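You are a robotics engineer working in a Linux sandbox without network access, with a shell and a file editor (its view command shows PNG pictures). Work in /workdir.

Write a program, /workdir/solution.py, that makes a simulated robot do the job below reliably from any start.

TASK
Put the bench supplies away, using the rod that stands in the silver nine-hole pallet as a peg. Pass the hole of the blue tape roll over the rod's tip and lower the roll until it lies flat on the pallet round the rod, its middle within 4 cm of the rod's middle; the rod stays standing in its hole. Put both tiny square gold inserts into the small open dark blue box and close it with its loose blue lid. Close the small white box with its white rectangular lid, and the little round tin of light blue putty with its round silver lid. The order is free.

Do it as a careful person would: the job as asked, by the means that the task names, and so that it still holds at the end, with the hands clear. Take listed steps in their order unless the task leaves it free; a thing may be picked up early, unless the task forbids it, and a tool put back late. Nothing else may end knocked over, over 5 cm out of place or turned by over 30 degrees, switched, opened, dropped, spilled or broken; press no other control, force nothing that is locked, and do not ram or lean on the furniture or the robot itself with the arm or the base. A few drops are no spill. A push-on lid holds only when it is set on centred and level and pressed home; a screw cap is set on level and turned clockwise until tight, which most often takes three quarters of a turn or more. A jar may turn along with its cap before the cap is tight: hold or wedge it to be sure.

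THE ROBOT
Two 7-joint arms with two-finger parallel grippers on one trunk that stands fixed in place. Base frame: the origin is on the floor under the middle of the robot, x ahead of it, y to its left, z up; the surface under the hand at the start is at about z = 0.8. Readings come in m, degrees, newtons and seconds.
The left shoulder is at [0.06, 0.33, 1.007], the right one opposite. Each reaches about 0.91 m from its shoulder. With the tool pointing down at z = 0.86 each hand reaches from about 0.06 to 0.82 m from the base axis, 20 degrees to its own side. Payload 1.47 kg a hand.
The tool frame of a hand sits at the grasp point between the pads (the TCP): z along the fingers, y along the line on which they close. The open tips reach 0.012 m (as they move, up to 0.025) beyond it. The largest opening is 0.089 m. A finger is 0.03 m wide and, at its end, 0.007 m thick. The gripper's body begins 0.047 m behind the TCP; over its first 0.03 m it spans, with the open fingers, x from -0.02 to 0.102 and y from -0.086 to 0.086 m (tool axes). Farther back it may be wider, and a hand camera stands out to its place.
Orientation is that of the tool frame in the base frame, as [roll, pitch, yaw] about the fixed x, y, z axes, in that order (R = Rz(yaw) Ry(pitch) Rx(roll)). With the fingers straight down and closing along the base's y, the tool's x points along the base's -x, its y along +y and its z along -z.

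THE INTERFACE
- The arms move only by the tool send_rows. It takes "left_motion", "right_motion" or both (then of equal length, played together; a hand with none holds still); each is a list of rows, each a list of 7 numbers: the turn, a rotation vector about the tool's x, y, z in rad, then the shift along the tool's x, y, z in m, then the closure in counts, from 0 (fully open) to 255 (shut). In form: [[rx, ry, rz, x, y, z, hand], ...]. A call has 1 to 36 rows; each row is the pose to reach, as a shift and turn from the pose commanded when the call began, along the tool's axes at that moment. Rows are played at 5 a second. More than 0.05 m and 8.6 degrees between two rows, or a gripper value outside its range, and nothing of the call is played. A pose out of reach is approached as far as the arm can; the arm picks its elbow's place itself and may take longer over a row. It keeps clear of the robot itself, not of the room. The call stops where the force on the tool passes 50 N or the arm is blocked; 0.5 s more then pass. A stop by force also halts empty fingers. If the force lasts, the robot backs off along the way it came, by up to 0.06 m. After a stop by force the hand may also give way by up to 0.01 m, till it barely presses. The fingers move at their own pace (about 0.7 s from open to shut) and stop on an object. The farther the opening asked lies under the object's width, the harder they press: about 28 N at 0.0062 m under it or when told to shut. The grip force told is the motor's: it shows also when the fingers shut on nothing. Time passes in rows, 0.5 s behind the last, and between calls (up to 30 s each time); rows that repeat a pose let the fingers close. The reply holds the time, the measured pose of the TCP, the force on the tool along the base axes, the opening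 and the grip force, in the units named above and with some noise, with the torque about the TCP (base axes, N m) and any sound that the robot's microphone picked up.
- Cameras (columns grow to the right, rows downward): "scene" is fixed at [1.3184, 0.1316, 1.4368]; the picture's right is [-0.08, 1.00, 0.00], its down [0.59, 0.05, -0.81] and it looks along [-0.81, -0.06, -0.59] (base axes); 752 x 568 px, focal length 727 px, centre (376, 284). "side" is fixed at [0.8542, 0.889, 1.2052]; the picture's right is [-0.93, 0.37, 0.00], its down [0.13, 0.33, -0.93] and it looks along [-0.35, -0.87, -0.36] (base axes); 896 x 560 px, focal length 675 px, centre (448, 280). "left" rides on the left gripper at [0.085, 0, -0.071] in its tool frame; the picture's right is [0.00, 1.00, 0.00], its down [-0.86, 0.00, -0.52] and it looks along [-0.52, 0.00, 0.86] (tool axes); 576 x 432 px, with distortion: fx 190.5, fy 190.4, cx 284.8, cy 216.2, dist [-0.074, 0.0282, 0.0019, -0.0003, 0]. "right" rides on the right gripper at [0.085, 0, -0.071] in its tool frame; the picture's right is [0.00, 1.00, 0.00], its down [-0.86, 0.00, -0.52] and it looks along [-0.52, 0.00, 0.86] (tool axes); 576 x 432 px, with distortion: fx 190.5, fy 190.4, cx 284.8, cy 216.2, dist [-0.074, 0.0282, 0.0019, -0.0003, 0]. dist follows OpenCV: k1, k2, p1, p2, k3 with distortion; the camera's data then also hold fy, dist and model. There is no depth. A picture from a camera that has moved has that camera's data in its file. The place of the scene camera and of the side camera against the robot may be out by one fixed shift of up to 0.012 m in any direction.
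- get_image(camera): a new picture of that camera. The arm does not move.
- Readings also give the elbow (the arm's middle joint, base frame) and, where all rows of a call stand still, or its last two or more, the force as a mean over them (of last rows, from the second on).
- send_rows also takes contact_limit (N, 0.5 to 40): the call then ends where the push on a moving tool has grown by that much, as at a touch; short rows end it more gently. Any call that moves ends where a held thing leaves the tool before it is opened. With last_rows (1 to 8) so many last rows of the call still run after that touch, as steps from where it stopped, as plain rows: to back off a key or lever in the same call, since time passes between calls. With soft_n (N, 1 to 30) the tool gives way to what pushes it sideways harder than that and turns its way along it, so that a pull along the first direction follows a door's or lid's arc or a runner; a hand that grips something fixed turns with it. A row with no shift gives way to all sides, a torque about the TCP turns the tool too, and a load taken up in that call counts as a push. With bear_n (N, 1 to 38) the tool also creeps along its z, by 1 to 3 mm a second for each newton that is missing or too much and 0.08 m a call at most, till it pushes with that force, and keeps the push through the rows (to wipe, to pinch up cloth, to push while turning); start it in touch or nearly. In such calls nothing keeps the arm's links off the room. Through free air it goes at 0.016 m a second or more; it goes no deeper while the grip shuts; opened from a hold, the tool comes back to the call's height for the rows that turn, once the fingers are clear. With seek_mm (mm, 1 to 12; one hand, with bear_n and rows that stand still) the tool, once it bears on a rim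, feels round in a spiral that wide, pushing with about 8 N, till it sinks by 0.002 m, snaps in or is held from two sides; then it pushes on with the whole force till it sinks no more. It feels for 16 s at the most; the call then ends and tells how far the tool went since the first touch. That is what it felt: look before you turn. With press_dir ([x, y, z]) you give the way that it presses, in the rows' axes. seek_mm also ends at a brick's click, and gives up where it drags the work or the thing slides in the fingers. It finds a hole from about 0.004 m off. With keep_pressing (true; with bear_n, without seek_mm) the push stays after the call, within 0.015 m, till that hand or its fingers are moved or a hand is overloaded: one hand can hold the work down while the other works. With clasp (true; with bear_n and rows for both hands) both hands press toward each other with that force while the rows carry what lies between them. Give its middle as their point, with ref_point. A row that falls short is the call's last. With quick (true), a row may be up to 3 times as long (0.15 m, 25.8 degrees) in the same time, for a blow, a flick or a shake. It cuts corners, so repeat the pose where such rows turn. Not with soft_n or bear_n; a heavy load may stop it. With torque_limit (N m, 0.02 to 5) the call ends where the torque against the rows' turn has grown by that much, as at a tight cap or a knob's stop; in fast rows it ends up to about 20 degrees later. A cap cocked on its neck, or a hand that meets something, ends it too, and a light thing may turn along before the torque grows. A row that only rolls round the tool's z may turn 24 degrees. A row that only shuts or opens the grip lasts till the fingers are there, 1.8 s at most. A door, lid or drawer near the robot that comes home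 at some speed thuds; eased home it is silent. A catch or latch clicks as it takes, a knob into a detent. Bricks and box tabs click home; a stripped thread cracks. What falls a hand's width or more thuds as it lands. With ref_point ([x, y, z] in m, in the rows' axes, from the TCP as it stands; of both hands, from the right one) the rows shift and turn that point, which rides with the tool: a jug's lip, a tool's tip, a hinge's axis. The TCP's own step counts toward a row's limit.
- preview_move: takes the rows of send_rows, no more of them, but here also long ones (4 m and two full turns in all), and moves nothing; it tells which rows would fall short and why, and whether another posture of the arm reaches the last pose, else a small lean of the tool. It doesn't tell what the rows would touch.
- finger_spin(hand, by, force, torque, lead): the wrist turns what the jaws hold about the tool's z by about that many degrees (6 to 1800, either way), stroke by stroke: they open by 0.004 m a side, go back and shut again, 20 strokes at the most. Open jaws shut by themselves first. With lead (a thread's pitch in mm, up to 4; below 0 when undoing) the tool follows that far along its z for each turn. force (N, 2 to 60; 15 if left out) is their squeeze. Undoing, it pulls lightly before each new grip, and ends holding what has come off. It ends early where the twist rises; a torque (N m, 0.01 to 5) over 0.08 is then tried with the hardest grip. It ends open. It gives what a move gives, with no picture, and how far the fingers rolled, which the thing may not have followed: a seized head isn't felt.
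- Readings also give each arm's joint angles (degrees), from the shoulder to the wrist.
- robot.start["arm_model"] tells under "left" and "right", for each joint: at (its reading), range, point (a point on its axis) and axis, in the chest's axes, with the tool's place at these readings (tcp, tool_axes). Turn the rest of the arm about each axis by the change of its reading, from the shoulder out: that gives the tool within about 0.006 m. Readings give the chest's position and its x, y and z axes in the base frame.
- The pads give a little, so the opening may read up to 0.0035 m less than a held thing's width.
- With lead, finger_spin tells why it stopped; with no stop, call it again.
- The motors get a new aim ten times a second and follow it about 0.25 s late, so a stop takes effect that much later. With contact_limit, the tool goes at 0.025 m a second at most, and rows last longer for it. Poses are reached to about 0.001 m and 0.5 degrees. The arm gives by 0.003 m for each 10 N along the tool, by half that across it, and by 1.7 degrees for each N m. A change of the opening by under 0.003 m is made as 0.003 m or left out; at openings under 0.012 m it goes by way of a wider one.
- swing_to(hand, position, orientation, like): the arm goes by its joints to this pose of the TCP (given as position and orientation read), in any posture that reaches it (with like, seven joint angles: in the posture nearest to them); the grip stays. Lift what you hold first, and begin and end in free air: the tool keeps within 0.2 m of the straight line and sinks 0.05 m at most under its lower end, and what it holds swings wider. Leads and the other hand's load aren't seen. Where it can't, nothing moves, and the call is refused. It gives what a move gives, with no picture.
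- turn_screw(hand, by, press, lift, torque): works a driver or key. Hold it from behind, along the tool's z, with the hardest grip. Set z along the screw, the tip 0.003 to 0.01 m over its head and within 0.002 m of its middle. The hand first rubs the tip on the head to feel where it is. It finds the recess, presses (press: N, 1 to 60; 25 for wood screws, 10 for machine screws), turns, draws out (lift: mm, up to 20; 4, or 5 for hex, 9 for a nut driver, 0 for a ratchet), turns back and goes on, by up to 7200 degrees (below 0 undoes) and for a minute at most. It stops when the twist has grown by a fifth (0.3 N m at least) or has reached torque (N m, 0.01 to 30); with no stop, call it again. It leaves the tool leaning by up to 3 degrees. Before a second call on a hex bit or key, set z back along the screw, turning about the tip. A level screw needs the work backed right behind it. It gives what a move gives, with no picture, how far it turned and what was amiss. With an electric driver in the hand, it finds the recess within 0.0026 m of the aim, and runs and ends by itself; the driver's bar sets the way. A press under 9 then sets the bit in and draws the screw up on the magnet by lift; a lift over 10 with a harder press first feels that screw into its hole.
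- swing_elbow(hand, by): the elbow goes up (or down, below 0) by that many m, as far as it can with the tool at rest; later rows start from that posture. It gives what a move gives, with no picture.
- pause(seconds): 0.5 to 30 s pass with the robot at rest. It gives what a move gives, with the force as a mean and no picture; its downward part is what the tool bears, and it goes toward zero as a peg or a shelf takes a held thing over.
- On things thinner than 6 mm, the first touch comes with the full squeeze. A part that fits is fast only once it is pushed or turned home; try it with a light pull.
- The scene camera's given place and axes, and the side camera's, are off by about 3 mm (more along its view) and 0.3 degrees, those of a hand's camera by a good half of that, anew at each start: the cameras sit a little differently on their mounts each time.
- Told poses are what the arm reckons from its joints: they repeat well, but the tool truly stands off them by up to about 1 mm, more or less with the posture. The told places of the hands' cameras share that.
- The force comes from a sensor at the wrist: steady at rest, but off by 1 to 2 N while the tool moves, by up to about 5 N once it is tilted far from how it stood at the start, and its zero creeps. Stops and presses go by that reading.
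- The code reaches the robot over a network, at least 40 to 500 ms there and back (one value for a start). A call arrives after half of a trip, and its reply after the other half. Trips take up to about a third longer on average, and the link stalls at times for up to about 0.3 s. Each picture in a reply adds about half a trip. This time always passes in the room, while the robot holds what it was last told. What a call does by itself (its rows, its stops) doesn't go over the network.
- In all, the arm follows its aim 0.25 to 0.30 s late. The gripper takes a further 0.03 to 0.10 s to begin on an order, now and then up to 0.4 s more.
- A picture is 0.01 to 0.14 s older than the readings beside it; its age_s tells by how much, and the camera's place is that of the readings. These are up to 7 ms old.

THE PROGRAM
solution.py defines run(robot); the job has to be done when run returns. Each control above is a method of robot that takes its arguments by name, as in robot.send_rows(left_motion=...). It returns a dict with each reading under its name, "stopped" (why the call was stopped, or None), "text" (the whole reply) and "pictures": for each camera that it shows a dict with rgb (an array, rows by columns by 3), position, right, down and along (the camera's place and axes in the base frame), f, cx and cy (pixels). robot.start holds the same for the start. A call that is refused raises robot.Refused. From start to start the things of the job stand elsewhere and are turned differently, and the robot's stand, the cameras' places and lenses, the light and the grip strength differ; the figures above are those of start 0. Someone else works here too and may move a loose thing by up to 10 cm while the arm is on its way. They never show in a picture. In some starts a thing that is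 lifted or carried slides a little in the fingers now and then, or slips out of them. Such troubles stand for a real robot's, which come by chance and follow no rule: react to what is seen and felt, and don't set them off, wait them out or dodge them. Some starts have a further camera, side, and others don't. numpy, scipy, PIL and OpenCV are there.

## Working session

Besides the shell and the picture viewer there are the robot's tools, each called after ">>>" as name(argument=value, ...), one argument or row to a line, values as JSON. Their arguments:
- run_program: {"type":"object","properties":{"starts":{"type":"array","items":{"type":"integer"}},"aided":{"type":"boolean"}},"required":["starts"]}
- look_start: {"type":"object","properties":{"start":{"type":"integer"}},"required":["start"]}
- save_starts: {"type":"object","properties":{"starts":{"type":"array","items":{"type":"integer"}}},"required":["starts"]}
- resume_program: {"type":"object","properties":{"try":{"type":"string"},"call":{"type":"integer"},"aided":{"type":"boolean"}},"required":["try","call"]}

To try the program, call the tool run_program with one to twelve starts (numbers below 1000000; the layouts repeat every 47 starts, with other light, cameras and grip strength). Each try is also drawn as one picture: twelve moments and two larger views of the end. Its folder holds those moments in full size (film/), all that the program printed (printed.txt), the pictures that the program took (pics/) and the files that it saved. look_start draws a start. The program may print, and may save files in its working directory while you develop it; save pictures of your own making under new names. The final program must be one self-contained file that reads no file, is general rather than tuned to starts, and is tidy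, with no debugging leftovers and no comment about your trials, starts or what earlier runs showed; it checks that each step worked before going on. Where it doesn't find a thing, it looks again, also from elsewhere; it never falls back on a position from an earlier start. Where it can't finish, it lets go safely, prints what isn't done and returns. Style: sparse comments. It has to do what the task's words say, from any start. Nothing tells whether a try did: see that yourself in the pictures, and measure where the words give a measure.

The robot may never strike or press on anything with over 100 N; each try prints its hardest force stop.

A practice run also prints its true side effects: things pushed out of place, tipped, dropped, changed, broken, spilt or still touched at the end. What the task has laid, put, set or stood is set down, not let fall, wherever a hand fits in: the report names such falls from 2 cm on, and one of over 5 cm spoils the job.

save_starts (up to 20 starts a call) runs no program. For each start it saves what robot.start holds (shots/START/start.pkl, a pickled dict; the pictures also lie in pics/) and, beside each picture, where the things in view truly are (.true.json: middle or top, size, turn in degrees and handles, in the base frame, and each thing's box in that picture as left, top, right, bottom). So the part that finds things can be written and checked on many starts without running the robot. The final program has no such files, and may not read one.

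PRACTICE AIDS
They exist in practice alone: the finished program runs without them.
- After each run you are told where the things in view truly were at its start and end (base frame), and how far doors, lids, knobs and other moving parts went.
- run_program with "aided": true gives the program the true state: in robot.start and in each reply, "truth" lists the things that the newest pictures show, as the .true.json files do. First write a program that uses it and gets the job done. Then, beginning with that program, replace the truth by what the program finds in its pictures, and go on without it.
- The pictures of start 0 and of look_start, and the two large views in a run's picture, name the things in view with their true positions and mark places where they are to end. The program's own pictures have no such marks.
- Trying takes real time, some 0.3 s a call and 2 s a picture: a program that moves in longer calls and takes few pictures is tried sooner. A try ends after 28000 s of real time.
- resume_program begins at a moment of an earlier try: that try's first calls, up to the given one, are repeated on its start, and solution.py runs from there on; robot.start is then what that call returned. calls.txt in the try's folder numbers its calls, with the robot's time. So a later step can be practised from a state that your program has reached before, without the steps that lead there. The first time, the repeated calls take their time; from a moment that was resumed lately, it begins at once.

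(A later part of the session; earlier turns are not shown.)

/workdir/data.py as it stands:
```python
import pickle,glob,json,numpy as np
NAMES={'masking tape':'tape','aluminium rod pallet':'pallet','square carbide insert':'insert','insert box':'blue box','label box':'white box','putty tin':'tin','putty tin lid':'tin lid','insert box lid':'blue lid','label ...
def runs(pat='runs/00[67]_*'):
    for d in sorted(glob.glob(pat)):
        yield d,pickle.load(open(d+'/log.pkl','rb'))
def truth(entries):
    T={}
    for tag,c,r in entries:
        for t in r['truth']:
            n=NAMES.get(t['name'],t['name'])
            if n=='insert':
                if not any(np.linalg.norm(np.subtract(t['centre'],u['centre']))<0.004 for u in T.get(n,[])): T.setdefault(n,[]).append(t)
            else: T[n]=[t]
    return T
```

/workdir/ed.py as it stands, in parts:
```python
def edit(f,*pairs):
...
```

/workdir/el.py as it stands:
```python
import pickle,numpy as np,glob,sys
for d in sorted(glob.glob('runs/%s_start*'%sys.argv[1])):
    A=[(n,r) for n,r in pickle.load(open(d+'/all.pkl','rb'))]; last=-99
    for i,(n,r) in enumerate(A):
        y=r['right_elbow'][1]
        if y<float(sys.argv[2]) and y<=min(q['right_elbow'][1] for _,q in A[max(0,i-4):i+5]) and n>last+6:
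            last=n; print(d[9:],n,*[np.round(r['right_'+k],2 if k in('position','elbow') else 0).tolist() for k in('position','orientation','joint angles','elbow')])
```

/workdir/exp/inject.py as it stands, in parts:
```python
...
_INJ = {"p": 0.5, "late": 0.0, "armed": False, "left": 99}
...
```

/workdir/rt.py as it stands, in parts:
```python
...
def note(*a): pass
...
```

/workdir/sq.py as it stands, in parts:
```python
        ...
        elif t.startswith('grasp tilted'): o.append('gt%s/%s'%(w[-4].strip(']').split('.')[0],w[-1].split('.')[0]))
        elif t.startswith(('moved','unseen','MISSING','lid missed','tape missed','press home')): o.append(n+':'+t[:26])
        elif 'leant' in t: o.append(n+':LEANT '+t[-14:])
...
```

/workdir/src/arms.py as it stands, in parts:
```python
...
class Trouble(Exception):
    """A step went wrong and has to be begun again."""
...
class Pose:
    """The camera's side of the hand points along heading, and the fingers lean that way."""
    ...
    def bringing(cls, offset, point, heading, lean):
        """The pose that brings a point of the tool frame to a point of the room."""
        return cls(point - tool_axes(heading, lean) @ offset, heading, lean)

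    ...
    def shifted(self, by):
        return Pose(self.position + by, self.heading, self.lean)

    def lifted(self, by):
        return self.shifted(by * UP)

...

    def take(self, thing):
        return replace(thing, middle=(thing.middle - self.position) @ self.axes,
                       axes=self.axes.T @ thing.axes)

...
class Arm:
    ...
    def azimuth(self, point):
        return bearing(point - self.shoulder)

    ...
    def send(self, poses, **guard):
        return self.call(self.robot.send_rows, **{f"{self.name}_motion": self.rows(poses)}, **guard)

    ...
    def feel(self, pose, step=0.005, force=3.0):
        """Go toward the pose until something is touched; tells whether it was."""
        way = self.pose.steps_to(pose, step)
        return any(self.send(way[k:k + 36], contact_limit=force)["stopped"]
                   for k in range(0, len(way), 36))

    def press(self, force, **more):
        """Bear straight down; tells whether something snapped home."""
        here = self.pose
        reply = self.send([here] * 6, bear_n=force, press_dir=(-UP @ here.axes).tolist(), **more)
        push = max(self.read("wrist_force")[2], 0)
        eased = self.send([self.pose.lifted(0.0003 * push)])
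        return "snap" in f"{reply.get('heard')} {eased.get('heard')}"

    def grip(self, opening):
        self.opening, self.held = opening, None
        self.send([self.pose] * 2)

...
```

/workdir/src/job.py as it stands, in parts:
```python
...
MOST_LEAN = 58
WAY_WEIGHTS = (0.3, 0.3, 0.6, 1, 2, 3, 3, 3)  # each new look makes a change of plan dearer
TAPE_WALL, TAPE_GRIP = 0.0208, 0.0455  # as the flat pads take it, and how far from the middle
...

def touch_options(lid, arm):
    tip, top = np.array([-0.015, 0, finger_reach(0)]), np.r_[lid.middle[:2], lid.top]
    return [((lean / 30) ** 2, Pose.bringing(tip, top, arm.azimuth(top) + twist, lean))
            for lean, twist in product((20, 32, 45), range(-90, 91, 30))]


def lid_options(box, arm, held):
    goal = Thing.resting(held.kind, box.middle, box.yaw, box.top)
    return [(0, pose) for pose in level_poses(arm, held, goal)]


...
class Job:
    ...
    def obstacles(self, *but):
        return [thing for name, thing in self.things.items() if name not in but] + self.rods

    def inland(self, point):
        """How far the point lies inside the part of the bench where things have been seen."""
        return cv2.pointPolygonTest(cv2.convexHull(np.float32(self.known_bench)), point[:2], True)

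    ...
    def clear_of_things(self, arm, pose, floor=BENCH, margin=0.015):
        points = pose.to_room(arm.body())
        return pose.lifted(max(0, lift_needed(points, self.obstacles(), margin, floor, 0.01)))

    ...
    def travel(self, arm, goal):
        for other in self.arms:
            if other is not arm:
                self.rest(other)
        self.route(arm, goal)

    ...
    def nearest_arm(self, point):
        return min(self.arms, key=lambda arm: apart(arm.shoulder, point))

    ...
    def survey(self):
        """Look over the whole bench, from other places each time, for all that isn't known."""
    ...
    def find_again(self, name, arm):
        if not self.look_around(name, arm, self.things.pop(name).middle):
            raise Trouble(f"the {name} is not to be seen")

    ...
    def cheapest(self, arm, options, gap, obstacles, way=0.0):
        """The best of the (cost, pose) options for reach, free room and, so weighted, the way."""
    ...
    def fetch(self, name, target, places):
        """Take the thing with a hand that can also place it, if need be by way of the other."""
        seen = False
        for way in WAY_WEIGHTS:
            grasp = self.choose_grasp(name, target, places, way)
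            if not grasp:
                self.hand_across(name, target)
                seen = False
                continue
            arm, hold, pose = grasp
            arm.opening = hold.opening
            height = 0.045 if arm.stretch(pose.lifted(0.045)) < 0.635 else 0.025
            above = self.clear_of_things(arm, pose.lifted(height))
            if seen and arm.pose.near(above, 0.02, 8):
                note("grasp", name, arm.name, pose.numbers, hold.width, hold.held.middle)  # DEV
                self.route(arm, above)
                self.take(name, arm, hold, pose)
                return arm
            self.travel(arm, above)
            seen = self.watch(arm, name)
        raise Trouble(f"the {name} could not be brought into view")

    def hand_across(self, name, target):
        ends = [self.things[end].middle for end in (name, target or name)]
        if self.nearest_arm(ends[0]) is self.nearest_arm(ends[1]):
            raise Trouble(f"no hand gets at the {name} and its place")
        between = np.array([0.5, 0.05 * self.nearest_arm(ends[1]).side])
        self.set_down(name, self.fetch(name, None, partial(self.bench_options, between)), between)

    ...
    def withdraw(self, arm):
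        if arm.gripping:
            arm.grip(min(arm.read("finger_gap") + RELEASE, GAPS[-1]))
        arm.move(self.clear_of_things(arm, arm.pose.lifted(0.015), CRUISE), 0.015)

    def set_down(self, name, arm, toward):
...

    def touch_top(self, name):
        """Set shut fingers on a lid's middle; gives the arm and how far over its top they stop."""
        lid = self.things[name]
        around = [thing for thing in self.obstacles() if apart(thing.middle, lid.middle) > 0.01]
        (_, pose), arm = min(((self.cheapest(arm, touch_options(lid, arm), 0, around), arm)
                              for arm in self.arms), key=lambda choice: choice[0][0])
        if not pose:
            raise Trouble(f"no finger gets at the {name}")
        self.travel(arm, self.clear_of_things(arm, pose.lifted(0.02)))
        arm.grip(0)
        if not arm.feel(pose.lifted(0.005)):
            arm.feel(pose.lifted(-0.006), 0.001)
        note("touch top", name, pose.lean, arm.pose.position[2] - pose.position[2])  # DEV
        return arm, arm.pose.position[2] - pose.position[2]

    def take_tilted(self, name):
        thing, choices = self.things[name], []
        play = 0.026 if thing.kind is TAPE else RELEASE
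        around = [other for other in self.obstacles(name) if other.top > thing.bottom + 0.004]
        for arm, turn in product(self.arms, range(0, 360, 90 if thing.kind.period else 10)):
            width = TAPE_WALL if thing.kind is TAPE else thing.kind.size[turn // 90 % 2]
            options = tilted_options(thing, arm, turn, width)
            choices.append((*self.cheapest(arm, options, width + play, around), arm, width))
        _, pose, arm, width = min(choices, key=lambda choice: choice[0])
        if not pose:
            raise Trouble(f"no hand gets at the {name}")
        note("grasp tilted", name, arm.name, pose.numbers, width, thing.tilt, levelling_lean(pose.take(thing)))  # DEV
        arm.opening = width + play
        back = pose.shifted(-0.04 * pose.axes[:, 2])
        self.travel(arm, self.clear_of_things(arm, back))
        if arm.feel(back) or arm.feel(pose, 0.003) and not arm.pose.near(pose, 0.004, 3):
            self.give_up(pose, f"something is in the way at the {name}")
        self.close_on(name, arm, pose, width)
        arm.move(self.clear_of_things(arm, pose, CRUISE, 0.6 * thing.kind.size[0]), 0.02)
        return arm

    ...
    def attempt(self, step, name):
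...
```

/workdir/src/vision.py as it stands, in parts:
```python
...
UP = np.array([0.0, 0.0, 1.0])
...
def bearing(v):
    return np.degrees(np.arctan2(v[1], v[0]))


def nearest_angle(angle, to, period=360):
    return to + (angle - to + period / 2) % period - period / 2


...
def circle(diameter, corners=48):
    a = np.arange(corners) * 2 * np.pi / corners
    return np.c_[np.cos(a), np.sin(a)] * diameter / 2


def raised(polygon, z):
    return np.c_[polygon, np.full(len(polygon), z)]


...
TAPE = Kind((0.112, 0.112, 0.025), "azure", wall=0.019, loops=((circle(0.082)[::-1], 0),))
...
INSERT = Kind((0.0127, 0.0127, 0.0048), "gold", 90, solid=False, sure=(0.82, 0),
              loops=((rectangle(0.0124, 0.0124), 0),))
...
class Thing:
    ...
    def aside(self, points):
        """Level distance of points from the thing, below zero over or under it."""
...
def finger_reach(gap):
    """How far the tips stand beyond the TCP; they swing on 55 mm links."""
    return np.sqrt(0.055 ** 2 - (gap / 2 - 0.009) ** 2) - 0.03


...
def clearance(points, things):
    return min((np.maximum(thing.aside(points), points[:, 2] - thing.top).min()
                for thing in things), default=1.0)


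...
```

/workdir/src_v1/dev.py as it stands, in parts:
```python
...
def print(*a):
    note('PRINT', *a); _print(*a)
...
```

>>> run_program(
  starts=[51,54,55,56,57,59,60,61],
  aided=true,
)

```text
start 51: the program ran to its end; ended at 337 s after 206 calls; force stops 0; side effects: none; picture: runs/022_start51/film.png
truly, at the start (base frame, m): masking tape middle [0.756, -0.19, 0.812], turned 75.0 degrees; aluminium rod pallet middle [0.584, -0.435, 0.833], turned -178.0 degrees; square carbide insert middle [0.765, 0.128, 0.802], turned -61.0 degrees; insert box middle [0.587, 0.286, 0.823], turned 67.0 degrees; square carbide insert middle [0.734, 0.277, 0.802], turned -113.0 degrees; label box middle [0.565, 0.201, 0.822], turned -172.0 degrees; putty tin middle [0.623, 0.065, 0.806], turned 93.0 degrees; ruby tipped master pin middle [0.43, -0.43, 0.852], turned -180.0 degrees; chuck jaw middle [0.4, -0.757, 1.145], slid to -0.0 (shut 0.0, open 0.003); insert box lid middle [0.42, 0.245, 0.806], turned -180.0 degrees; measuring spindle middle [0.4, -0.77, 1.124], turned to 0.0 degrees (shut 0.0, open 360.0); master pin stand middle [0.43, -0.43, 0.82], turned -180.0 degrees; machine hatch door middle [0.44, -0.595, 1.366], slid to 0.0 (shut 0.0, open 0.37); label box lid middle [0.42, 0.115, 0.806], turned -180.0 degrees; felt oiling block middle [0.44, 0.45, 0.812], turned -165.0 degrees; carbide rod blank middle [0.62, -0.392, 0.894], turned -178.0 degrees
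truly, at the end (base frame, m): masking tape middle [0.607, -0.392, 0.877], turned 77.0 degrees; aluminium rod pallet middle [0.584, -0.435, 0.833], turned -178.0 degrees; square carbide insert middle [0.591, 0.283, 0.804], turned -167.0 degrees; insert box middle [0.588, 0.285, 0.823], turned 67.0 degrees; square carbide insert middle [0.576, 0.286, 0.804], turned -99.0 degrees; label box middle [0.566, 0.201, 0.822], turned -172.0 degrees; putty tin middle [0.625, 0.065, 0.806], turned 96.0 degrees; ruby tipped master pin middle [0.43, -0.43, 0.852], turned -180.0 degrees; carbide rod blank middle [0.62, -0.392, 0.894], turned -178.0 degrees; master pin stand middle [0.43, -0.43, 0.82], turned -180.0 degrees; insert box lid middle [0.588, 0.285, 0.843], turned -113.0 degrees; machine hatch door middle [0.44, -0.595, 1.366], slid to 0.0 (shut 0.0, open 0.37); felt oiling block middle [0.44, 0.45, 0.812], turned -165.0 degrees; label box lid middle [0.566, 0.201, 0.84], turned -172.0 degrees; rubber stamp middle [0.45, 0.6, 0.839], turned -100.0 degrees; chuck jaw middle [0.4, -0.757, 1.145], slid to -0.0 (shut 0.0, open 0.003)
truly, parts that move: chuck jaw slides from 0 (shut) to 3 (open) mm: -0 at the start, -0 to -0 on the way, -0 at the end; measuring spindle turns from 0 (shut) to 360 (open) degrees: 0 at the start, 0 to 0 on the way, 0 at the end; machine hatch door slides from 0 (shut) to 370 (open) mm: 0 at the start, 0 to 0 on the way, 0 at the end; demagnetiser lid turns from 0 (shut) to 105 (open) degrees: -0 at the start, -0 to -0 on the way, -0 at the end; spare key turns from 0 (shut) to 360 (open) degrees: 0 at the start, 0 to 0 on the way, 0 at the end; log-in key turns from 0 (shut) to 90 (open) degrees: 90 at the start, 90 to 90 on the way, 90 at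 the end; measure start button slides from 0 (shut) to 3 (open) mm: -0 at the start, -0 to -0 on the way, -0 at the end
blue lid: it slipped from the fingers
All is put away.

start 54: the program ran to its end; ended at 366 s after 205 calls; force stops 0; side effects: none; picture: runs/022_start54/film.png
truly, at the start (base frame, m): masking tape middle [0.615, 0.003, 0.812], turned 7.0 degrees; aluminium rod pallet middle [0.527, -0.267, 0.833], turned -165.0 degrees; square carbide insert middle [0.777, 0.184, 0.802], turned 14.0 degrees; insert box middle [0.644, 0.225, 0.823], turned 121.0 degrees; square carbide insert middle [0.504, 0.087, 0.802], turned 89.0 degrees; label box middle [0.475, 0.265, 0.822], turned 6.0 degrees; putty tin middle [0.384, -0.115, 0.806], turned -128.0 degrees; machine hatch door middle [0.44, -0.596, 1.366], slid to 0.0 (shut 0.0, open 0.37); chuck jaw middle [0.4, -0.757, 1.145], slid to -0.0 (shut 0.0, open 0.003); measuring spindle middle [0.4, -0.77, 1.124], turned to 0.0 degrees (shut 0.0, open 360.0); chuck jaw middle [0.413, -0.77, 1.145], slid to -0.0 (shut 0.0, open 0.003); ruby tipped master pin middle [0.43, -0.43, 0.852], turned 180.0 degrees; insert box lid middle [0.42, 0.271, 0.806], turned 180.0 degrees; master pin stand middle [0.43, -0.43, 0.82], turned 180.0 degrees; label box lid middle [0.42, 0.141, 0.806], turned 180.0 degrees; felt oiling block middle [0.44, 0.45, 0.812], turned -165.0 degrees
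truly, at the end (base frame, m): masking tape middle [0.539, -0.221, 0.877], turned -15.0 degrees; aluminium rod pallet middle [0.527, -0.267, 0.833], turned -165.0 degrees; square carbide insert middle [0.642, 0.232, 0.809], turned -55.0 degrees; insert box middle [0.646, 0.226, 0.823], turned 121.0 degrees; square carbide insert middle [0.647, 0.228, 0.804], turned 31.0 degrees; label box middle [0.475, 0.265, 0.822], turned 6.0 degrees; putty tin middle [0.386, -0.114, 0.806], turned -130.0 degrees; carbide rod blank middle [0.552, -0.216, 0.894], turned -165.0 degrees; label box lid middle [0.475, 0.265, 0.84], turned -174.0 degrees; ruby tipped master pin middle [0.43, -0.43, 0.852], turned 180.0 degrees; master pin stand middle [0.43, -0.43, 0.82], turned 180.0 degrees; machine hatch door middle [0.44, -0.596, 1.366], slid to 0.0 (shut 0.0, open 0.37); felt oiling block middle [0.44, 0.45, 0.812], turned -165.0 degrees; insert box lid middle [0.646, 0.226, 0.843], turned 121.0 degrees; putty tin lid middle [0.386, -0.114, 0.81], turned 176.0 degrees; rubber stamp middle [0.45, 0.6, 0.839], turned -100.0 degrees
truly, parts that move: machine hatch door slides from 0 (shut) to 370 (open) mm: 0 at the start, 0 to 0 on the way, 0 at the end; chuck jaw slides from 0 (shut) to 3 (open) mm: -0 at the start, -0 to -0 on the way, -0 at the end; measuring spindle turns from 0 (shut) to 360 (open) degrees: 0 at the start, 0 to 0 on the way, 0 at the end
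second insert: it slipped from the fingers
All is put away.

start 55: the program ran to its end; ended at 349 s after 200 calls; force stops 0; side effects: none; picture: runs/022_start55/film.png
truly, at the start (base frame, m): masking tape middle [0.695, -0.222, 0.812], turned -67.0 degrees; aluminium rod pallet middle [0.427, -0.203, 0.833], turned -1.0 degrees; square carbide insert middle [0.72, 0.267, 0.802], turned -47.0 degrees; insert box middle [0.462, 0.319, 0.823], turned 170.0 degrees; square carbide insert middle [0.636, 0.205, 0.802], turned -24.0 degrees; label box middle [0.651, 0.128, 0.822], turned 131.0 degrees; putty tin middle [0.48, 0.188, 0.806], turned 8.0 degrees; felt oiling block middle [0.44, 0.45, 0.812], turned -165.0 degrees; insert box lid middle [0.42, 0.218, 0.806], turned -180.0 degrees; carbide rod blank middle [0.389, -0.244, 0.894], turned -1.0 degrees; putty tin lid middle [0.42, -0.042, 0.803], turned 180.0 degrees; label box lid middle [0.42, 0.088, 0.806], turned -180.0 degrees; rubber stamp middle [0.45, 0.6, 0.839], turned -100.0 degrees; bench brush middle [0.667, 0.547, 0.822], turned -160.0 degrees
truly, at the end (base frame, m): masking tape middle [0.382, -0.227, 0.877], turned -106.0 degrees; aluminium rod pallet middle [0.427, -0.203, 0.833], turned -1.0 degrees; square carbide insert middle [0.456, 0.32, 0.804], turned -10.0 degrees; insert box middle [0.463, 0.319, 0.823], turned 170.0 degrees; square carbide insert middle [0.473, 0.319, 0.808], turned -176.0 degrees; label box middle [0.652, 0.133, 0.822], turned 131.0 degrees; putty tin middle [0.481, 0.187, 0.806], turned 6.0 degrees; carbide rod blank middle [0.389, -0.244, 0.894], turned -1.0 degrees; insert box lid middle [0.463, 0.319, 0.843], turned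 170.0 degrees; ruby tipped master pin middle [0.43, -0.43, 0.852], turned -180.0 degrees; master pin stand middle [0.43, -0.43, 0.82], turned -180.0 degrees; machine hatch door middle [0.44, -0.595, 1.366], slid to 0.0 (shut 0.0, open 0.37); felt oiling block middle [0.44, 0.45, 0.812], turned -165.0 degrees; putty tin lid middle [0.481, 0.187, 0.81], turned -154.0 degrees; rubber stamp middle [0.45, 0.6, 0.839], turned -100.0 degrees; label box lid middle [0.652, 0.133, 0.84], turned 131.0 degrees
truly, parts that move: machine hatch door slides from 0 (shut) to 370 (open) mm: 0 at the start, 0 to 0 on the way, 0 at the end; measuring spindle turns from 0 (shut) to 360 (open) degrees: 0 at the start, 0 to 0 on the way, 0 at the end
first insert: the fingers did not get the first insert
All is put away.

start 56: the program ran to its end; ended at 290 s after 184 calls; force stops 0; side effects: none; picture: runs/022_start56/film.png
truly, at the start (base frame, m): masking tape middle [0.606, 0.184, 0.812], turned -138.0 degrees; aluminium rod pallet middle [0.526, -0.051, 0.833], turned -2.0 degrees; square carbide insert middle [0.762, 0.318, 0.802], turned -97.0 degrees; insert box middle [0.615, 0.322, 0.823], turned 97.0 degrees; square carbide insert middle [0.497, 0.15, 0.802], turned 38.0 degrees; label box middle [0.397, 0.03, 0.822], turned 129.0 degrees; putty tin middle [0.383, -0.067, 0.806], turned -122.0 degrees; label box lid middle [0.37, 0.245, 0.806], turned 180.0 degrees; insert box lid middle [0.37, 0.375, 0.806], turned 180.0 degrees; carbide rod blank middle [0.487, -0.091, 0.894], turned -2.0 degrees; felt oiling block middle [0.39, 0.45, 0.812], turned -165.0 degrees; putty tin lid middle [0.37, 0.115, 0.803], turned 180.0 degrees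; rubber stamp middle [0.4, 0.6, 0.839], turned -100.0 degrees; bench brush middle [0.617, 0.547, 0.822], turned -160.0 degrees
truly, at the end (base frame, m): masking tape middle [0.481, -0.076, 0.877], turned -177.0 degrees; aluminium rod pallet middle [0.526, -0.051, 0.833], turned -2.0 degrees; square carbide insert middle [0.618, 0.322, 0.809], turned -84.0 degrees; insert box middle [0.616, 0.321, 0.823], turned 97.0 degrees; square carbide insert middle [0.614, 0.32, 0.804], turned 94.0 degrees; label box middle [0.399, 0.03, 0.822], turned 129.0 degrees; putty tin middle [0.384, -0.067, 0.806], turned -120.0 degrees; ruby tipped master pin middle [0.38, -0.43, 0.852], turned 180.0 degrees; master pin stand middle [0.38, -0.43, 0.82], turned 180.0 degrees; carbide rod blank middle [0.487, -0.091, 0.894], turned -2.0 degrees; machine hatch door middle [0.39, -0.596, 1.366], slid to 0.0 (shut 0.0, open 0.37); felt oiling block middle [0.39, 0.45, 0.812], turned -165.0 degrees; insert box lid middle [0.616, 0.321, 0.843], turned 97.0 degrees; bench brush middle [0.617, 0.547, 0.822], turned -160.0 degrees; rubber stamp middle [0.4, 0.6, 0.839], turned -100.0 degrees; putty tin lid middle [0.384, -0.067, 0.81], turned 161.0 degrees
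truly, parts that move: machine hatch door slides from 0 (shut) to 370 (open) mm: 0 at the start, 0 to 0 on the way, 0 at the end; demagnetiser lid turns from 0 (shut) to 105 (open) degrees: -0 at the start, -0 to -0 on the way, -0 at the end; measuring spindle turns from 0 (shut) to 360 (open) degrees: 0 at the start, 0 to 0 on the way, 0 at the end
All is put away.

start 57: the program ran to its end; ended at 274 s after 175 calls; force stops 0; side effects: none; picture: runs/022_start57/film.png
truly, at the start (base frame, m): masking tape middle [0.515, -0.443, 0.812], turned 25.0 degrees; aluminium rod pallet middle [0.245, -0.64, 0.833], turned -15.0 degrees; square carbide insert middle [0.759, -0.474, 0.802], turned -149.0 degrees; insert box middle [0.564, -0.269, 0.823], turned 63.0 degrees; square carbide insert middle [0.612, -0.38, 0.802], turned 125.0 degrees; label box middle [0.677, -0.366, 0.822], turned 48.0 degrees; putty tin middle [0.441, -0.359, 0.806], turned -94.0 degrees; insert box lid middle [0.528, -0.136, 0.806], turned 135.0 degrees; label box lid middle [0.436, -0.228, 0.806], turned 135.0 degrees; carbide rod blank middle [0.198, -0.67, 0.894], turned -15.0 degrees; felt oiling block middle [0.629, -0.064, 0.812], turned 150.0 degrees; putty tin lid middle [0.344, -0.32, 0.803], turned 135.0 degrees; steel setting block middle [0.634, -0.613, 0.811], turned 135.0 degrees; rubber stamp middle [0.742, 0.035, 0.839], turned -145.0 degrees
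truly, at the end (base frame, m): masking tape middle [0.203, -0.657, 0.877], turned -73.0 degrees; aluminium rod pallet middle [0.245, -0.64, 0.833], turned -15.0 degrees; square carbide insert middle [0.58, -0.282, 0.808], turned -115.0 degrees; insert box middle [0.566, -0.269, 0.823], turned 63.0 degrees; square carbide insert middle [0.557, -0.266, 0.804], turned 109.0 degrees; label box middle [0.679, -0.367, 0.822], turned 48.0 degrees; putty tin middle [0.442, -0.358, 0.806], turned -94.0 degrees; putty tin lid middle [0.442, -0.358, 0.81], turned 135.0 degrees; insert box lid middle [0.566, -0.269, 0.843], turned 63.0 degrees; label box lid middle [0.679, -0.367, 0.84], turned 48.0 degrees
truly, parts that move: station power selector turns from 0 (shut) to 60 (open) degrees: 60 at the start, 60 to 60 on the way, 60 at the end; reset button slides from 0 (shut) to 4 (open) mm: -0 at the start, -0 to -0 on the way, -0 at the end; demagnetiser lid turns from 0 (shut) to 105 (open) degrees: -0 at the start, -0 to -0 on the way, -0 at the end; ink pad lid turns from 0 (shut) to 180 (open) degrees: 180 at the start, 180 to 180 on the way, 180 at the end
All is put away.

start 59: the program ran to its end; ended at 294 s after 181 calls; force stops 0; side effects: none; picture: runs/022_start59/film.png
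truly, at the start (base frame, m): masking tape middle [0.66, 0.053, 0.812], turned -33.0 degrees; aluminium rod pallet middle [0.743, -0.311, 0.833], turned -121.0 degrees; square carbide insert middle [0.722, 0.151, 0.802], turned -63.0 degrees; insert box middle [0.598, 0.174, 0.823], turned -173.0 degrees; square carbide insert middle [0.683, 0.333, 0.802], turned -40.0 degrees; label box middle [0.594, 0.348, 0.822], turned 56.0 degrees; putty tin middle [0.571, -0.17, 0.806], turned 170.0 degrees; insert box lid middle [0.42, 0.277, 0.806], turned 180.0 degrees; label box lid middle [0.42, 0.147, 0.806], turned 180.0 degrees; felt oiling block middle [0.44, 0.45, 0.812], turned -165.0 degrees; putty tin lid middle [0.42, 0.017, 0.803], turned 180.0 degrees; rubber stamp middle [0.45, 0.6, 0.839], turned -100.0 degrees
truly, at the end (base frame, m): masking tape middle [0.711, -0.267, 0.877], turned -33.0 degrees; aluminium rod pallet middle [0.743, -0.311, 0.833], turned -121.0 degrees; square carbide insert middle [0.6, 0.178, 0.808], turned -86.0 degrees; insert box middle [0.596, 0.177, 0.823], turned -173.0 degrees; square carbide insert middle [0.59, 0.176, 0.804], turned -177.0 degrees; label box middle [0.595, 0.348, 0.822], turned 56.0 degrees; putty tin middle [0.573, -0.169, 0.806], turned 164.0 degrees; ruby tipped master pin middle [0.43, -0.43, 0.852], turned 180.0 degrees; master pin stand middle [0.43, -0.43, 0.82], turned 180.0 degrees; label box lid middle [0.595, 0.348, 0.84], turned -124.0 degrees; felt oiling block middle [0.44, 0.45, 0.812], turned -165.0 degrees; machine hatch door middle [0.44, -0.596, 1.366], slid to 0.0 (shut 0.0, open 0.37); insert box lid middle [0.596, 0.177, 0.843], turned -173.0 degrees; putty tin lid middle [0.573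, -0.169, 0.81], turned 156.0 degrees; carbide rod blank middle [0.726, -0.257, 0.894], turned -121.0 degrees; chuck jaw middle [0.4, -0.757, 1.145], slid to -0.0 (shut 0.0, open 0.003)
truly, parts that move: machine hatch door slides from 0 (shut) to 370 (open) mm: 0 at the start, 0 to 0 on the way, 0 at the end; chuck jaw slides from 0 (shut) to 3 (open) mm: -0 at the start, -0 to -0 on the way, -0 at the end; demagnetiser lid turns from 0 (shut) to 105 (open) degrees: -0 at the start, -0 to -0 on the way, -0 at the end; spare key turns from 0 (shut) to 360 (open) degrees: 0 at the start, 0 to 0 on the way, 0 at the end
All is put away.

start 60: the program ran to its end; ended at 303 s after 197 calls; force stops 0; side effects: none; picture: runs/022_start60/film.png
truly, at the start (base frame, m): masking tape middle [0.663, -0.193, 0.812], turned 143.0 degrees; aluminium rod pallet middle [0.685, -0.39, 0.833], turned -153.0 degrees; square carbide insert middle [0.559, 0.056, 0.802], turned 158.0 degrees; insert box middle [0.632, 0.162, 0.823], turned 63.0 degrees; square carbide insert middle [0.754, 0.07, 0.802], turned 165.0 degrees; label box middle [0.684, 0.083, 0.822], turned 53.0 degrees; putty tin middle [0.497, -0.121, 0.806], turned -48.0 degrees; insert box lid middle [0.386, 0.18, 0.806], turned 180.0 degrees; putty tin lid middle [0.386, -0.08, 0.803], turned 180.0 degrees; label box lid middle [0.386, 0.05, 0.806], turned 180.0 degrees; ruby tipped master pin middle [0.43, -0.43, 0.852], turned 180.0 degrees; carbide rod blank middle [0.699, -0.335, 0.894], turned -153.0 degrees; master pin stand middle [0.43, -0.43, 0.82], turned 180.0 degrees; felt oiling block middle [0.44, 0.45, 0.812], turned -165.0 degrees
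truly, at the end (base frame, m): masking tape middle [0.681, -0.336, 0.877], turned 144.0 degrees; aluminium rod pallet middle [0.685, -0.39, 0.833], turned -153.0 degrees; square carbide insert middle [0.628, 0.158, 0.804], turned 163.0 degrees; insert box middle [0.629, 0.158, 0.823], turned 64.0 degrees; square carbide insert middle [0.623, 0.162, 0.809], turned 157.0 degrees; label box middle [0.685, 0.083, 0.822], turned 53.0 degrees; putty tin middle [0.499, -0.119, 0.806], turned -49.0 degrees; ruby tipped master pin middle [0.43, -0.43, 0.852], turned 180.0 degrees; master pin stand middle [0.43, -0.43, 0.82], turned 180.0 degrees; machine hatch door middle [0.44, -0.596, 1.366], slid to 0.0 (shut 0.0, open 0.37); felt oiling block middle [0.44, 0.45, 0.812], turned -165.0 degrees; carbide rod blank middle [0.699, -0.335, 0.894], turned -153.0 degrees; insert box lid middle [0.629, 0.158, 0.843], turned -116.0 degrees; putty tin lid middle [0.499, -0.119, 0.81], turned 154.0 degrees; rubber stamp middle [0.45, 0.6, 0.839], turned -100.0 degrees; chuck jaw middle [0.4, -0.757, 1.145], slid to -0.0 (shut 0.0, open 0.003)
truly, parts that move: machine hatch door slides from 0 (shut) to 370 (open) mm: 0 at the start, 0 to 0 on the way, 0 at the end; chuck jaw slides from 0 (shut) to 3 (open) mm: -0 at the start, -0 to -0 on the way, -0 at the end; spare key turns from 0 (shut) to 360 (open) degrees: 0 at the start, 0 to 0 on the way, 0 at the end; measuring spindle turns from 0 (shut) to 360 (open) degrees: 0 at the start, 0 to 0 on the way, 0 at the end; log-in key turns from 0 (shut) to 90 (open) degrees: 90 at the start, 90 to 90 on the way, 90 at the end; measure start button slides from 0 (shut) to 3 (open) mm: -0 at the start, -0 to -0 on the way, -0 at the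 end
All is put away.

start 61: the program ran to its end; ended at 417 s after 294 calls; force stops 0; side effects: none; picture: runs/022_start61/film.png
truly, at the start (base frame, m): masking tape middle [0.759, 0.076, 0.812], turned 63.0 degrees; aluminium rod pallet middle [0.617, -0.307, 0.833], turned -146.0 degrees; square carbide insert middle [0.846, 0.241, 0.802], turned 65.0 degrees; insert box middle [0.537, 0.317, 0.823], turned -160.0 degrees; square carbide insert middle [0.609, 0.086, 0.802], turned -41.0 degrees; label box middle [0.615, 0.279, 0.822], turned 155.0 degrees; putty tin middle [0.637, 0.011, 0.806], turned 122.0 degrees; putty tin lid middle [0.47, 0.003, 0.803], turned 180.0 degrees; carbide rod blank middle [0.625, -0.251, 0.894], turned -146.0 degrees; insert box lid middle [0.47, 0.263, 0.806], turned 180.0 degrees; label box lid middle [0.47, 0.133, 0.806], turned 180.0 degrees; ruby tipped master pin middle [0.48, -0.43, 0.852], turned 180.0 degrees; felt oiling block middle [0.49, 0.45, 0.812], turned -165.0 degrees
truly, at the end (base frame, m): masking tape middle [0.613, -0.262, 0.877], turned 44.0 degrees; aluminium rod pallet middle [0.617, -0.307, 0.833], turned -146.0 degrees; square carbide insert middle [0.644, 0.284, 0.802], turned 64.0 degrees; insert box middle [0.537, 0.317, 0.823], turned -160.0 degrees; square carbide insert middle [0.547, 0.32, 0.808], turned 21.0 degrees; label box middle [0.616, 0.278, 0.822], turned 156.0 degrees; putty tin middle [0.638, 0.01, 0.806], turned 123.0 degrees; ruby tipped master pin middle [0.48, -0.43, 0.852], turned 180.0 degrees; carbide rod blank middle [0.625, -0.251, 0.894], turned -146.0 degrees; master pin stand middle [0.48, -0.43, 0.82], turned 180.0 degrees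; insert box lid middle [0.47, 0.263, 0.806], turned 180.0 degrees; machine hatch door middle [0.49, -0.596, 1.366], slid to 0.0 (shut 0.0, open 0.37); felt oiling block middle [0.49, 0.45, 0.812], turned -165.0 degrees; label box lid middle [0.616, 0.278, 0.84], turned 156.0 degrees; rubber stamp middle [0.5, 0.6, 0.839], turned -100.0 degrees
truly, parts that move: machine hatch door slides from 0 (shut) to 370 (open) mm: 0 at the start, 0 to 0 on the way, 0 at the end; station power selector turns from 0 (shut) to 60 (open) degrees: 60 at the start, 60 to 60 on the way, 60 at the end; spare key turns from 0 (shut) to 360 (open) degrees: 0 at the start, 0 to 0 on the way, 0 at the end
second insert: it slipped from the fingers
second insert: no hand gets at the second insert and its place
second insert: no hand gets at the second insert and its place
second insert: no hand gets at the second insert and its place
second insert: no hand gets at the second insert and its place
second insert: no hand gets at the second insert and its place
second insert: no hand gets at the second insert and its place
second insert: no hand gets at the second insert and its place
second insert: no hand gets at the second insert and its place
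second insert: no hand gets at the second insert and its place
second insert: no hand gets at the second insert and its place
second insert: no hand gets at the second insert and its place
Not done: second insert, blue lid
```

```bash
cd /workdir && python3 sq.py 022; grep -h contrast runs/022*/notes.txt | awk '{printf "%s:%s/%s ", $1, substr($4,1,3), substr($5,1,3)}'
```

```text
start51 <white> s <tin> <first> <second> 137:slip s <blue> <tape> end 206 336.6s elbow -.3400
start54 s <white> <tin> <first> 119:slip <second> refit s <blue> <tape> end 205 365.9s elbow -.3690
start55 s <white> <tin> 91: fingers did not get first insert refit <first> <second> <blue> <tape> end 200 349.3s elbow -.4609
start56 <white> s <tin> refit <first> <second> <blue> <tape> end 184 289.9s elbow -.3340
start57 <white> s <tin> <first> refit <second> <blue> refit <tape> end 175 274.4s elbow -.3881
start59 <white> <tin> <first> <second> s <blue> <tape> end 181 293.6s elbow -.3381
start60 s <white> s <tin> <first> <second> refit s 151:moved blue box .0051 <blue> 172:moved tape roll .0603 <tape> end 197 303.2s elbow -.4101
start61 s <white> <tin> refit <first> 114:slip 127: no hand gets at second insert and its place 141: no hand gets at second insert and its place 155: no hand gets at second insert and its place <tape> 199: no hand gets at second insert and its place 212: no hand gets at second insert and its place 225: no hand gets at second insert and its place 238: no hand gets at second insert and its place 251: no hand gets at second insert and its place 265: no hand gets at second insert and its place 278: no hand gets at second insert and its place 291: no hand gets at second insert and its place 294: second insert, blue lid end 294 416.6s elbow -.3590
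41:.64/.25 180:.99/.87 183:.91/.21 41:.65/.21 179:.92/.90 182:.87/.31 41:.82/.27 173:.66/.64 176:.72/.32 40:.60/.28 156:.96/.76 159:.70/.36 34:.51/.24 144:.95/.77 148:.93/.39 40:.80/.41 155:.95/.91 158:.89/.33 40:.50/.24 166:.98/.89 169:.90/.36 40:.83/.26 161:.97/.87 164:.88/.25 
```

```bash
cd /workdir && sed -n '/DONE tin/,/DONE first/p' runs/022_start55/notes.txt | cut -c1-170; python3 el.py 022 -0.42; cat exp/inject.py; cat exp/tilt.py; python3 rt.py 022_start55 82 95 crop
```

```text
 81 158.7 DONE tin lid
 84 163.7 grasp first insert left [.7209 .2654 .8273 -47.7 8.0] .0127 [-.0045 -.0000 .0245]
 88 169.3    close 1.000 [.0003 -.0000 .0000] False
 89 172.3    touch -.0001
 91 174.6    gap .0000 mount [-.0005 -.0022 -.0001 -.0028 .0004 -.0020]
 91 174.6 PRINT first insert: the fingers did not get the first insert
104 192.8 refound first insert [.7589 .2236 .8024] 0 1.000
107 198.9 grasp first insert left [.7615 .2209 .8286 -46.9 16.0] .0127 [-.0099 -.0000 .0244]
111 204.4    close 1.000 [-.0000 .0000 .0000] False
112 207.0    touch .0000
114 210.1    gap .0128 mount [-.0005 -.0022 -.0001 -.0028 .0004 -.0020]
117 215.5    refit .9982 False -> .9986 [-.0013 .0005 -.0006] [-.0000 .9684 -.0000]
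117 215.5 place blue box [.4670 .3181 .8717 -9.0 16.0] held [-.0122 .0005 .0238] .9986
117 215.5    err load [.0003 -.0003 -.0001] box [-.0001 -.0006 .0005] tilt 1 1.136
121 221.2 insert -.0003 [-.0003 -.0001 .0219] .9733
126 227.2 gold .2075
126 227.2 DONE first insert
start55 195 [0.4, -0.23, 0.98] [180.0, -20.0, 17.0] [46.0, -42.0, -26.0, 153.0, -26.0, 48.0, 20.0] [-0.04, -0.46, 1.26]

import random
_INJ = {"p": 0.5, "late": 0.0, "armed": False, "left": 99}
_base = _Robot.__getattr__
def _inject(s, name):
    call = _base(s, name)
    if name != 'send_rows': return call
    def send(**kw):
        key = next(k for k in kw if k.endswith('_motion')); hand = key.split('_')[0]; rows = kw[key]
        gap = _STATE["last"][hand + '_finger_gap']; shut = rows[0][6] > 254
        holding = shut and gap > 0.003 and _STATE["last"][hand + '_finger_force'] > 5
        first = holding and _INJ["armed"]
        _INJ["armed"] = shut and not holding
        if holding and 'bear_n' not in kw and _INJ["left"] > 0 and random.random() < (_INJ["p"] if first else _INJ["late"]):
            _INJ["left"] -= 1
            k = random.randrange(min(len(rows), 16)); c = float(np.interp(gap + 0.008, GAPS, CLOSURES))
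            note("INJECT row", k, "of", len(rows), "first" if first else "late")
            rows = rows[:k] + [r[:6] + [c] for r in (rows + rows[-1:] * 3)[k:k + 3]]
            call(**{**kw, key: rows})
            rep = call(**{key: [[0] * 6 + [255]] * 2}); rep['stopped'] = 'left'
            return rep
        return call(**kw)
    return send
_Robot.__getattr__ = _inject
_look_around = Job.look_around
def _la(self, name, arm, place):
    try: return _look_around(self, name, arm, place)
    finally:
        c = [t for t in _STATE["truth"].get('insert' if 'insert' in name else name, [])][:2]
        t = min(c, key=lambda t: apart(t['centre'], place))
        f = self.things.get(name)
        note("INJECT truth", name, t['centre'], 'tilt', t.get('tilt'), 'err', None if f is None else float(np.linalg.norm(f.middle - t['centre'])))
Job.look_around = _la

def _run(robot):
    job = Job(robot); _INJ["left"] = 0
    job.survey()
    def drop_on(name, onto, offset):
        arm = job.fetch(name, None, partial(job.bench_options, job.things[name].middle))
        t = job.things[onto]; job.notice(job.view_from_above(arm, t.middle)); t = job.things[onto]
        a = random.choice((0, 90, 180, 270)) + random.uniform(-15, 15)
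        p = next(q for r in np.arange(0.12, 0, -0.001) if t.aside(q := t.middle + t.axes @ spin(a)[:, 0] * r) < offset)
        _, pose = job.cheapest(arm, [(0, q) for q in level_poses(arm, arm.held, Thing.resting(arm.held.kind, p, random.uniform(0, 180), t.top + 0.012))], 0.05, job.obstacles())
        if not pose: raise Trouble("no drop pose")
        job.travel(arm, job.clear_of_things(arm, pose, margin=0.004))
        job.let_go(name, arm)
    for name, onto, offset, step in (("white lid", "white box", 0.003, job.put_lid_on), ("tin lid", "putty tin", 0.004, job.put_lid_on),
            ("first insert", "white lid", -0.008, job.put_insert_in), ("second insert", "blue box", 0.001, job.put_insert_in),
            ("blue lid", "tape roll", 0.003, job.put_lid_on), ("tape roll", "pallet", 0.012, job.put_tape_on)):
        job.attempt(partial(drop_on, onto=onto, offset=offset), name)
        for _ in range(4):
            if name not in job.put_away: job.attempt(step, name)
    print(job.put_away)
```

View /workdir/v/a.png

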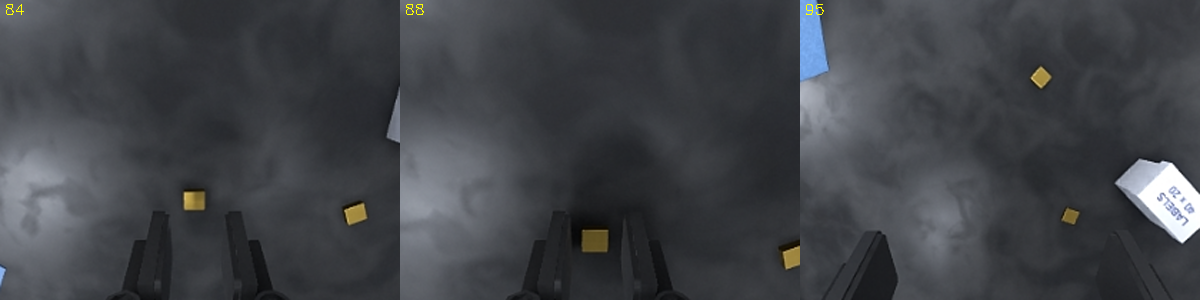

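```bash
cd /workdir && python3 - <<'E'
from ed import edit
edit('src/job.py',
(("def touch_options(","def lid_options"),'''def touch_options(point, arm, tips):
    """Poses that set the shut fingers' end on the point; tips are pairs of lean and tool x."""
    return [((lean / 30) ** 2 + 20 * abs(x),
             Pose.bringing((x, 0, finger_reach(0)), point, arm.azimuth(point) + twist, lean))
            for (lean, x), twist in product(tips, range(-105, 106, 15))]


'''),
("WAY_WEIGHTS =","EDGE_TIPS = ((20, -0.015), (32, -0.015), (45, -0.015))\nFLAT_TIPS = ((0, 0), (0, 0.014), (0, -0.014), (8, -0.015))\nWAY_WEIGHTS ="),
(("    def touch_top(","    def take_tilted"),'''    def touch_top(self, name, tips=EDGE_TIPS, beside=0 * UP):
        """Set shut fingers on a thing; gives the arm and how far over its top they stop."""
        thing = self.things[name]
        point = np.r_[thing.middle[:2], thing.top] + beside
        around = [other for other in self.obstacles(name) if other.top > thing.top - 0.001]
        (_, pose), arm = min(((self.cheapest(arm, touch_options(point, arm, tips), 0, around), arm)
                              for arm in self.arms), key=lambda choice: choice[0][0])
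        if not pose:
            raise Trouble(f"no finger gets at the {name}")
        self.travel(arm, self.clear_of_things(arm, pose.lifted(0.02)))
        arm.grip(0)
        if not arm.feel(pose.lifted(0.005)):
            arm.feel(pose.lifted(-0.006), 0.001)
        note("touch top", name, pose.lean, arm.pose.position[2] - pose.position[2])  # DEV
        return arm, arm.pose.position[2] - pose.position[2]

    def slide_free(self, name):
        """Draw a thing away from its neighbours, under the finger tips."""
        def room(way):
            return min(self.inland(thing.middle + 0.03 * way), 0) + sum(
                other.aside(thing.corners + share * way).clip(max=0.03).mean()
                for other, share in product(self.obstacles(name), (0.01, 0.02, 0.03)))

        thing = self.things[name]
        way = max(raised(circle(2, 24), 0), key=room)
        reach = TAPE_GRIP if thing.kind is TAPE else 0.15 * thing.kind.size[0]
        arm, height = self.touch_top(name, FLAT_TIPS + EDGE_TIPS, reach * way)
        if abs(height) < 0.003:
            arm.press(5, 0.03 * way)
        note("slide", name, way, height)  # DEV
        self.withdraw(arm)
        self.find_again(name, arm)

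'''),
('''                self.hand_across(name, target)
''','''                self.make_reachable(name, target)
'''),
(("    def hand_across(","    def take(self"),'''    def make_reachable(self, name, target):
        """Slide a hemmed-in thing free, or pass it to the side of its place."""
        thing = self.things[name]
        giver, taker = (self.nearest_arm(self.things[end].middle) for end in (name, target or name))
        if clearance(thing.corners, self.obstacles(name)) < 0.025:
            self.slide_free(name)
        elif giver is taker:
            raise Trouble(f"no hand gets at the {name} and its place")
        else:
            middle = np.array([0.5, 0.05 * taker.side])
            self.set_down(name, self.fetch(name, None, partial(self.bench_options, middle)), middle)

'''))
edit('src/arms.py',
(("    def press(self","        push = max("),'''    def press(self, force, slide=0 * UP, **more):
        """Bear straight down; tells whether something snapped home."""
        here = self.pose
        reply = self.send([here.shifted(share * slide) for share in np.linspace(0, 1, 6)],
                          bear_n=force, press_dir=(-UP @ here.axes).tolist(), **more)
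'''))
E
cat > exp/hem.py <<'E'

def _run(robot):
    job = Job(robot); _INJ["left"] = 0
    job.survey()
    def push_to(name, onto):
        t = job.things[onto]
        job.set_down(name, job.fetch(name, None, partial(job.bench_options, t.middle)), t.middle)
        for _ in range(2):
            job.find_again(name, job.nearest_arm(t.middle))
            thing, t = job.things[name], job.things[onto]
            way = (t.middle - thing.middle) * [1, 1, 0]; way /= np.linalg.norm(way)
            d = next(d for d in np.arange(0, 0.2, 0.001) if min(t.aside(thing.corners + d * way).min(), thing.aside(t.corners - d * way).min()) < 0)
            if d < 0.003: break
            arm, h = job.touch_top(name, FLAT_TIPS[1:3], -0.15 * thing.kind.size[0] * way) if thing.kind is not INSERT else touch_behind(name, way)
            arm.press(5, d * way); job.withdraw(arm)
            note("PRINT pushed", d)
    def touch_behind(name, way):
        t = job.things[name]; arm = job.nearest_arm(t.middle); p = np.r_[t.middle[:2], t.top] - 0.015 * way
        pose = Pose.bringing((0, 0, finger_reach(0)), p, nearest_angle(bearing(way), arm.azimuth(p), 180), 0)
        job.travel(arm, job.clear_of_things(arm, pose.lifted(0.02))); arm.grip(0); arm.feel(pose.lifted(0.005)); arm.feel(pose.lifted(-0.005), 0.001)
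        return arm, 0
    for name, onto, step in (("white lid", "white box", job.put_lid_on), ("tin lid", "pallet", job.put_lid_on),
            ("first insert", "white lid", job.put_insert_in), ("second insert", "blue box", job.put_insert_in),
            ("blue lid", "white lid", job.put_lid_on), ("tape roll", "pallet", job.put_tape_on)):
        job.attempt(partial(push_to, onto=onto), name)
        for _ in range(3):
            if name not in job.put_away: job.attempt(step, name)
    print(job.put_away)
E
sed -i "s/'press home'))/'press home','slide','touch top'))/" sq.py; python3 build.py exp/inject.py exp/hem.py
```

```text
1769 lines
```

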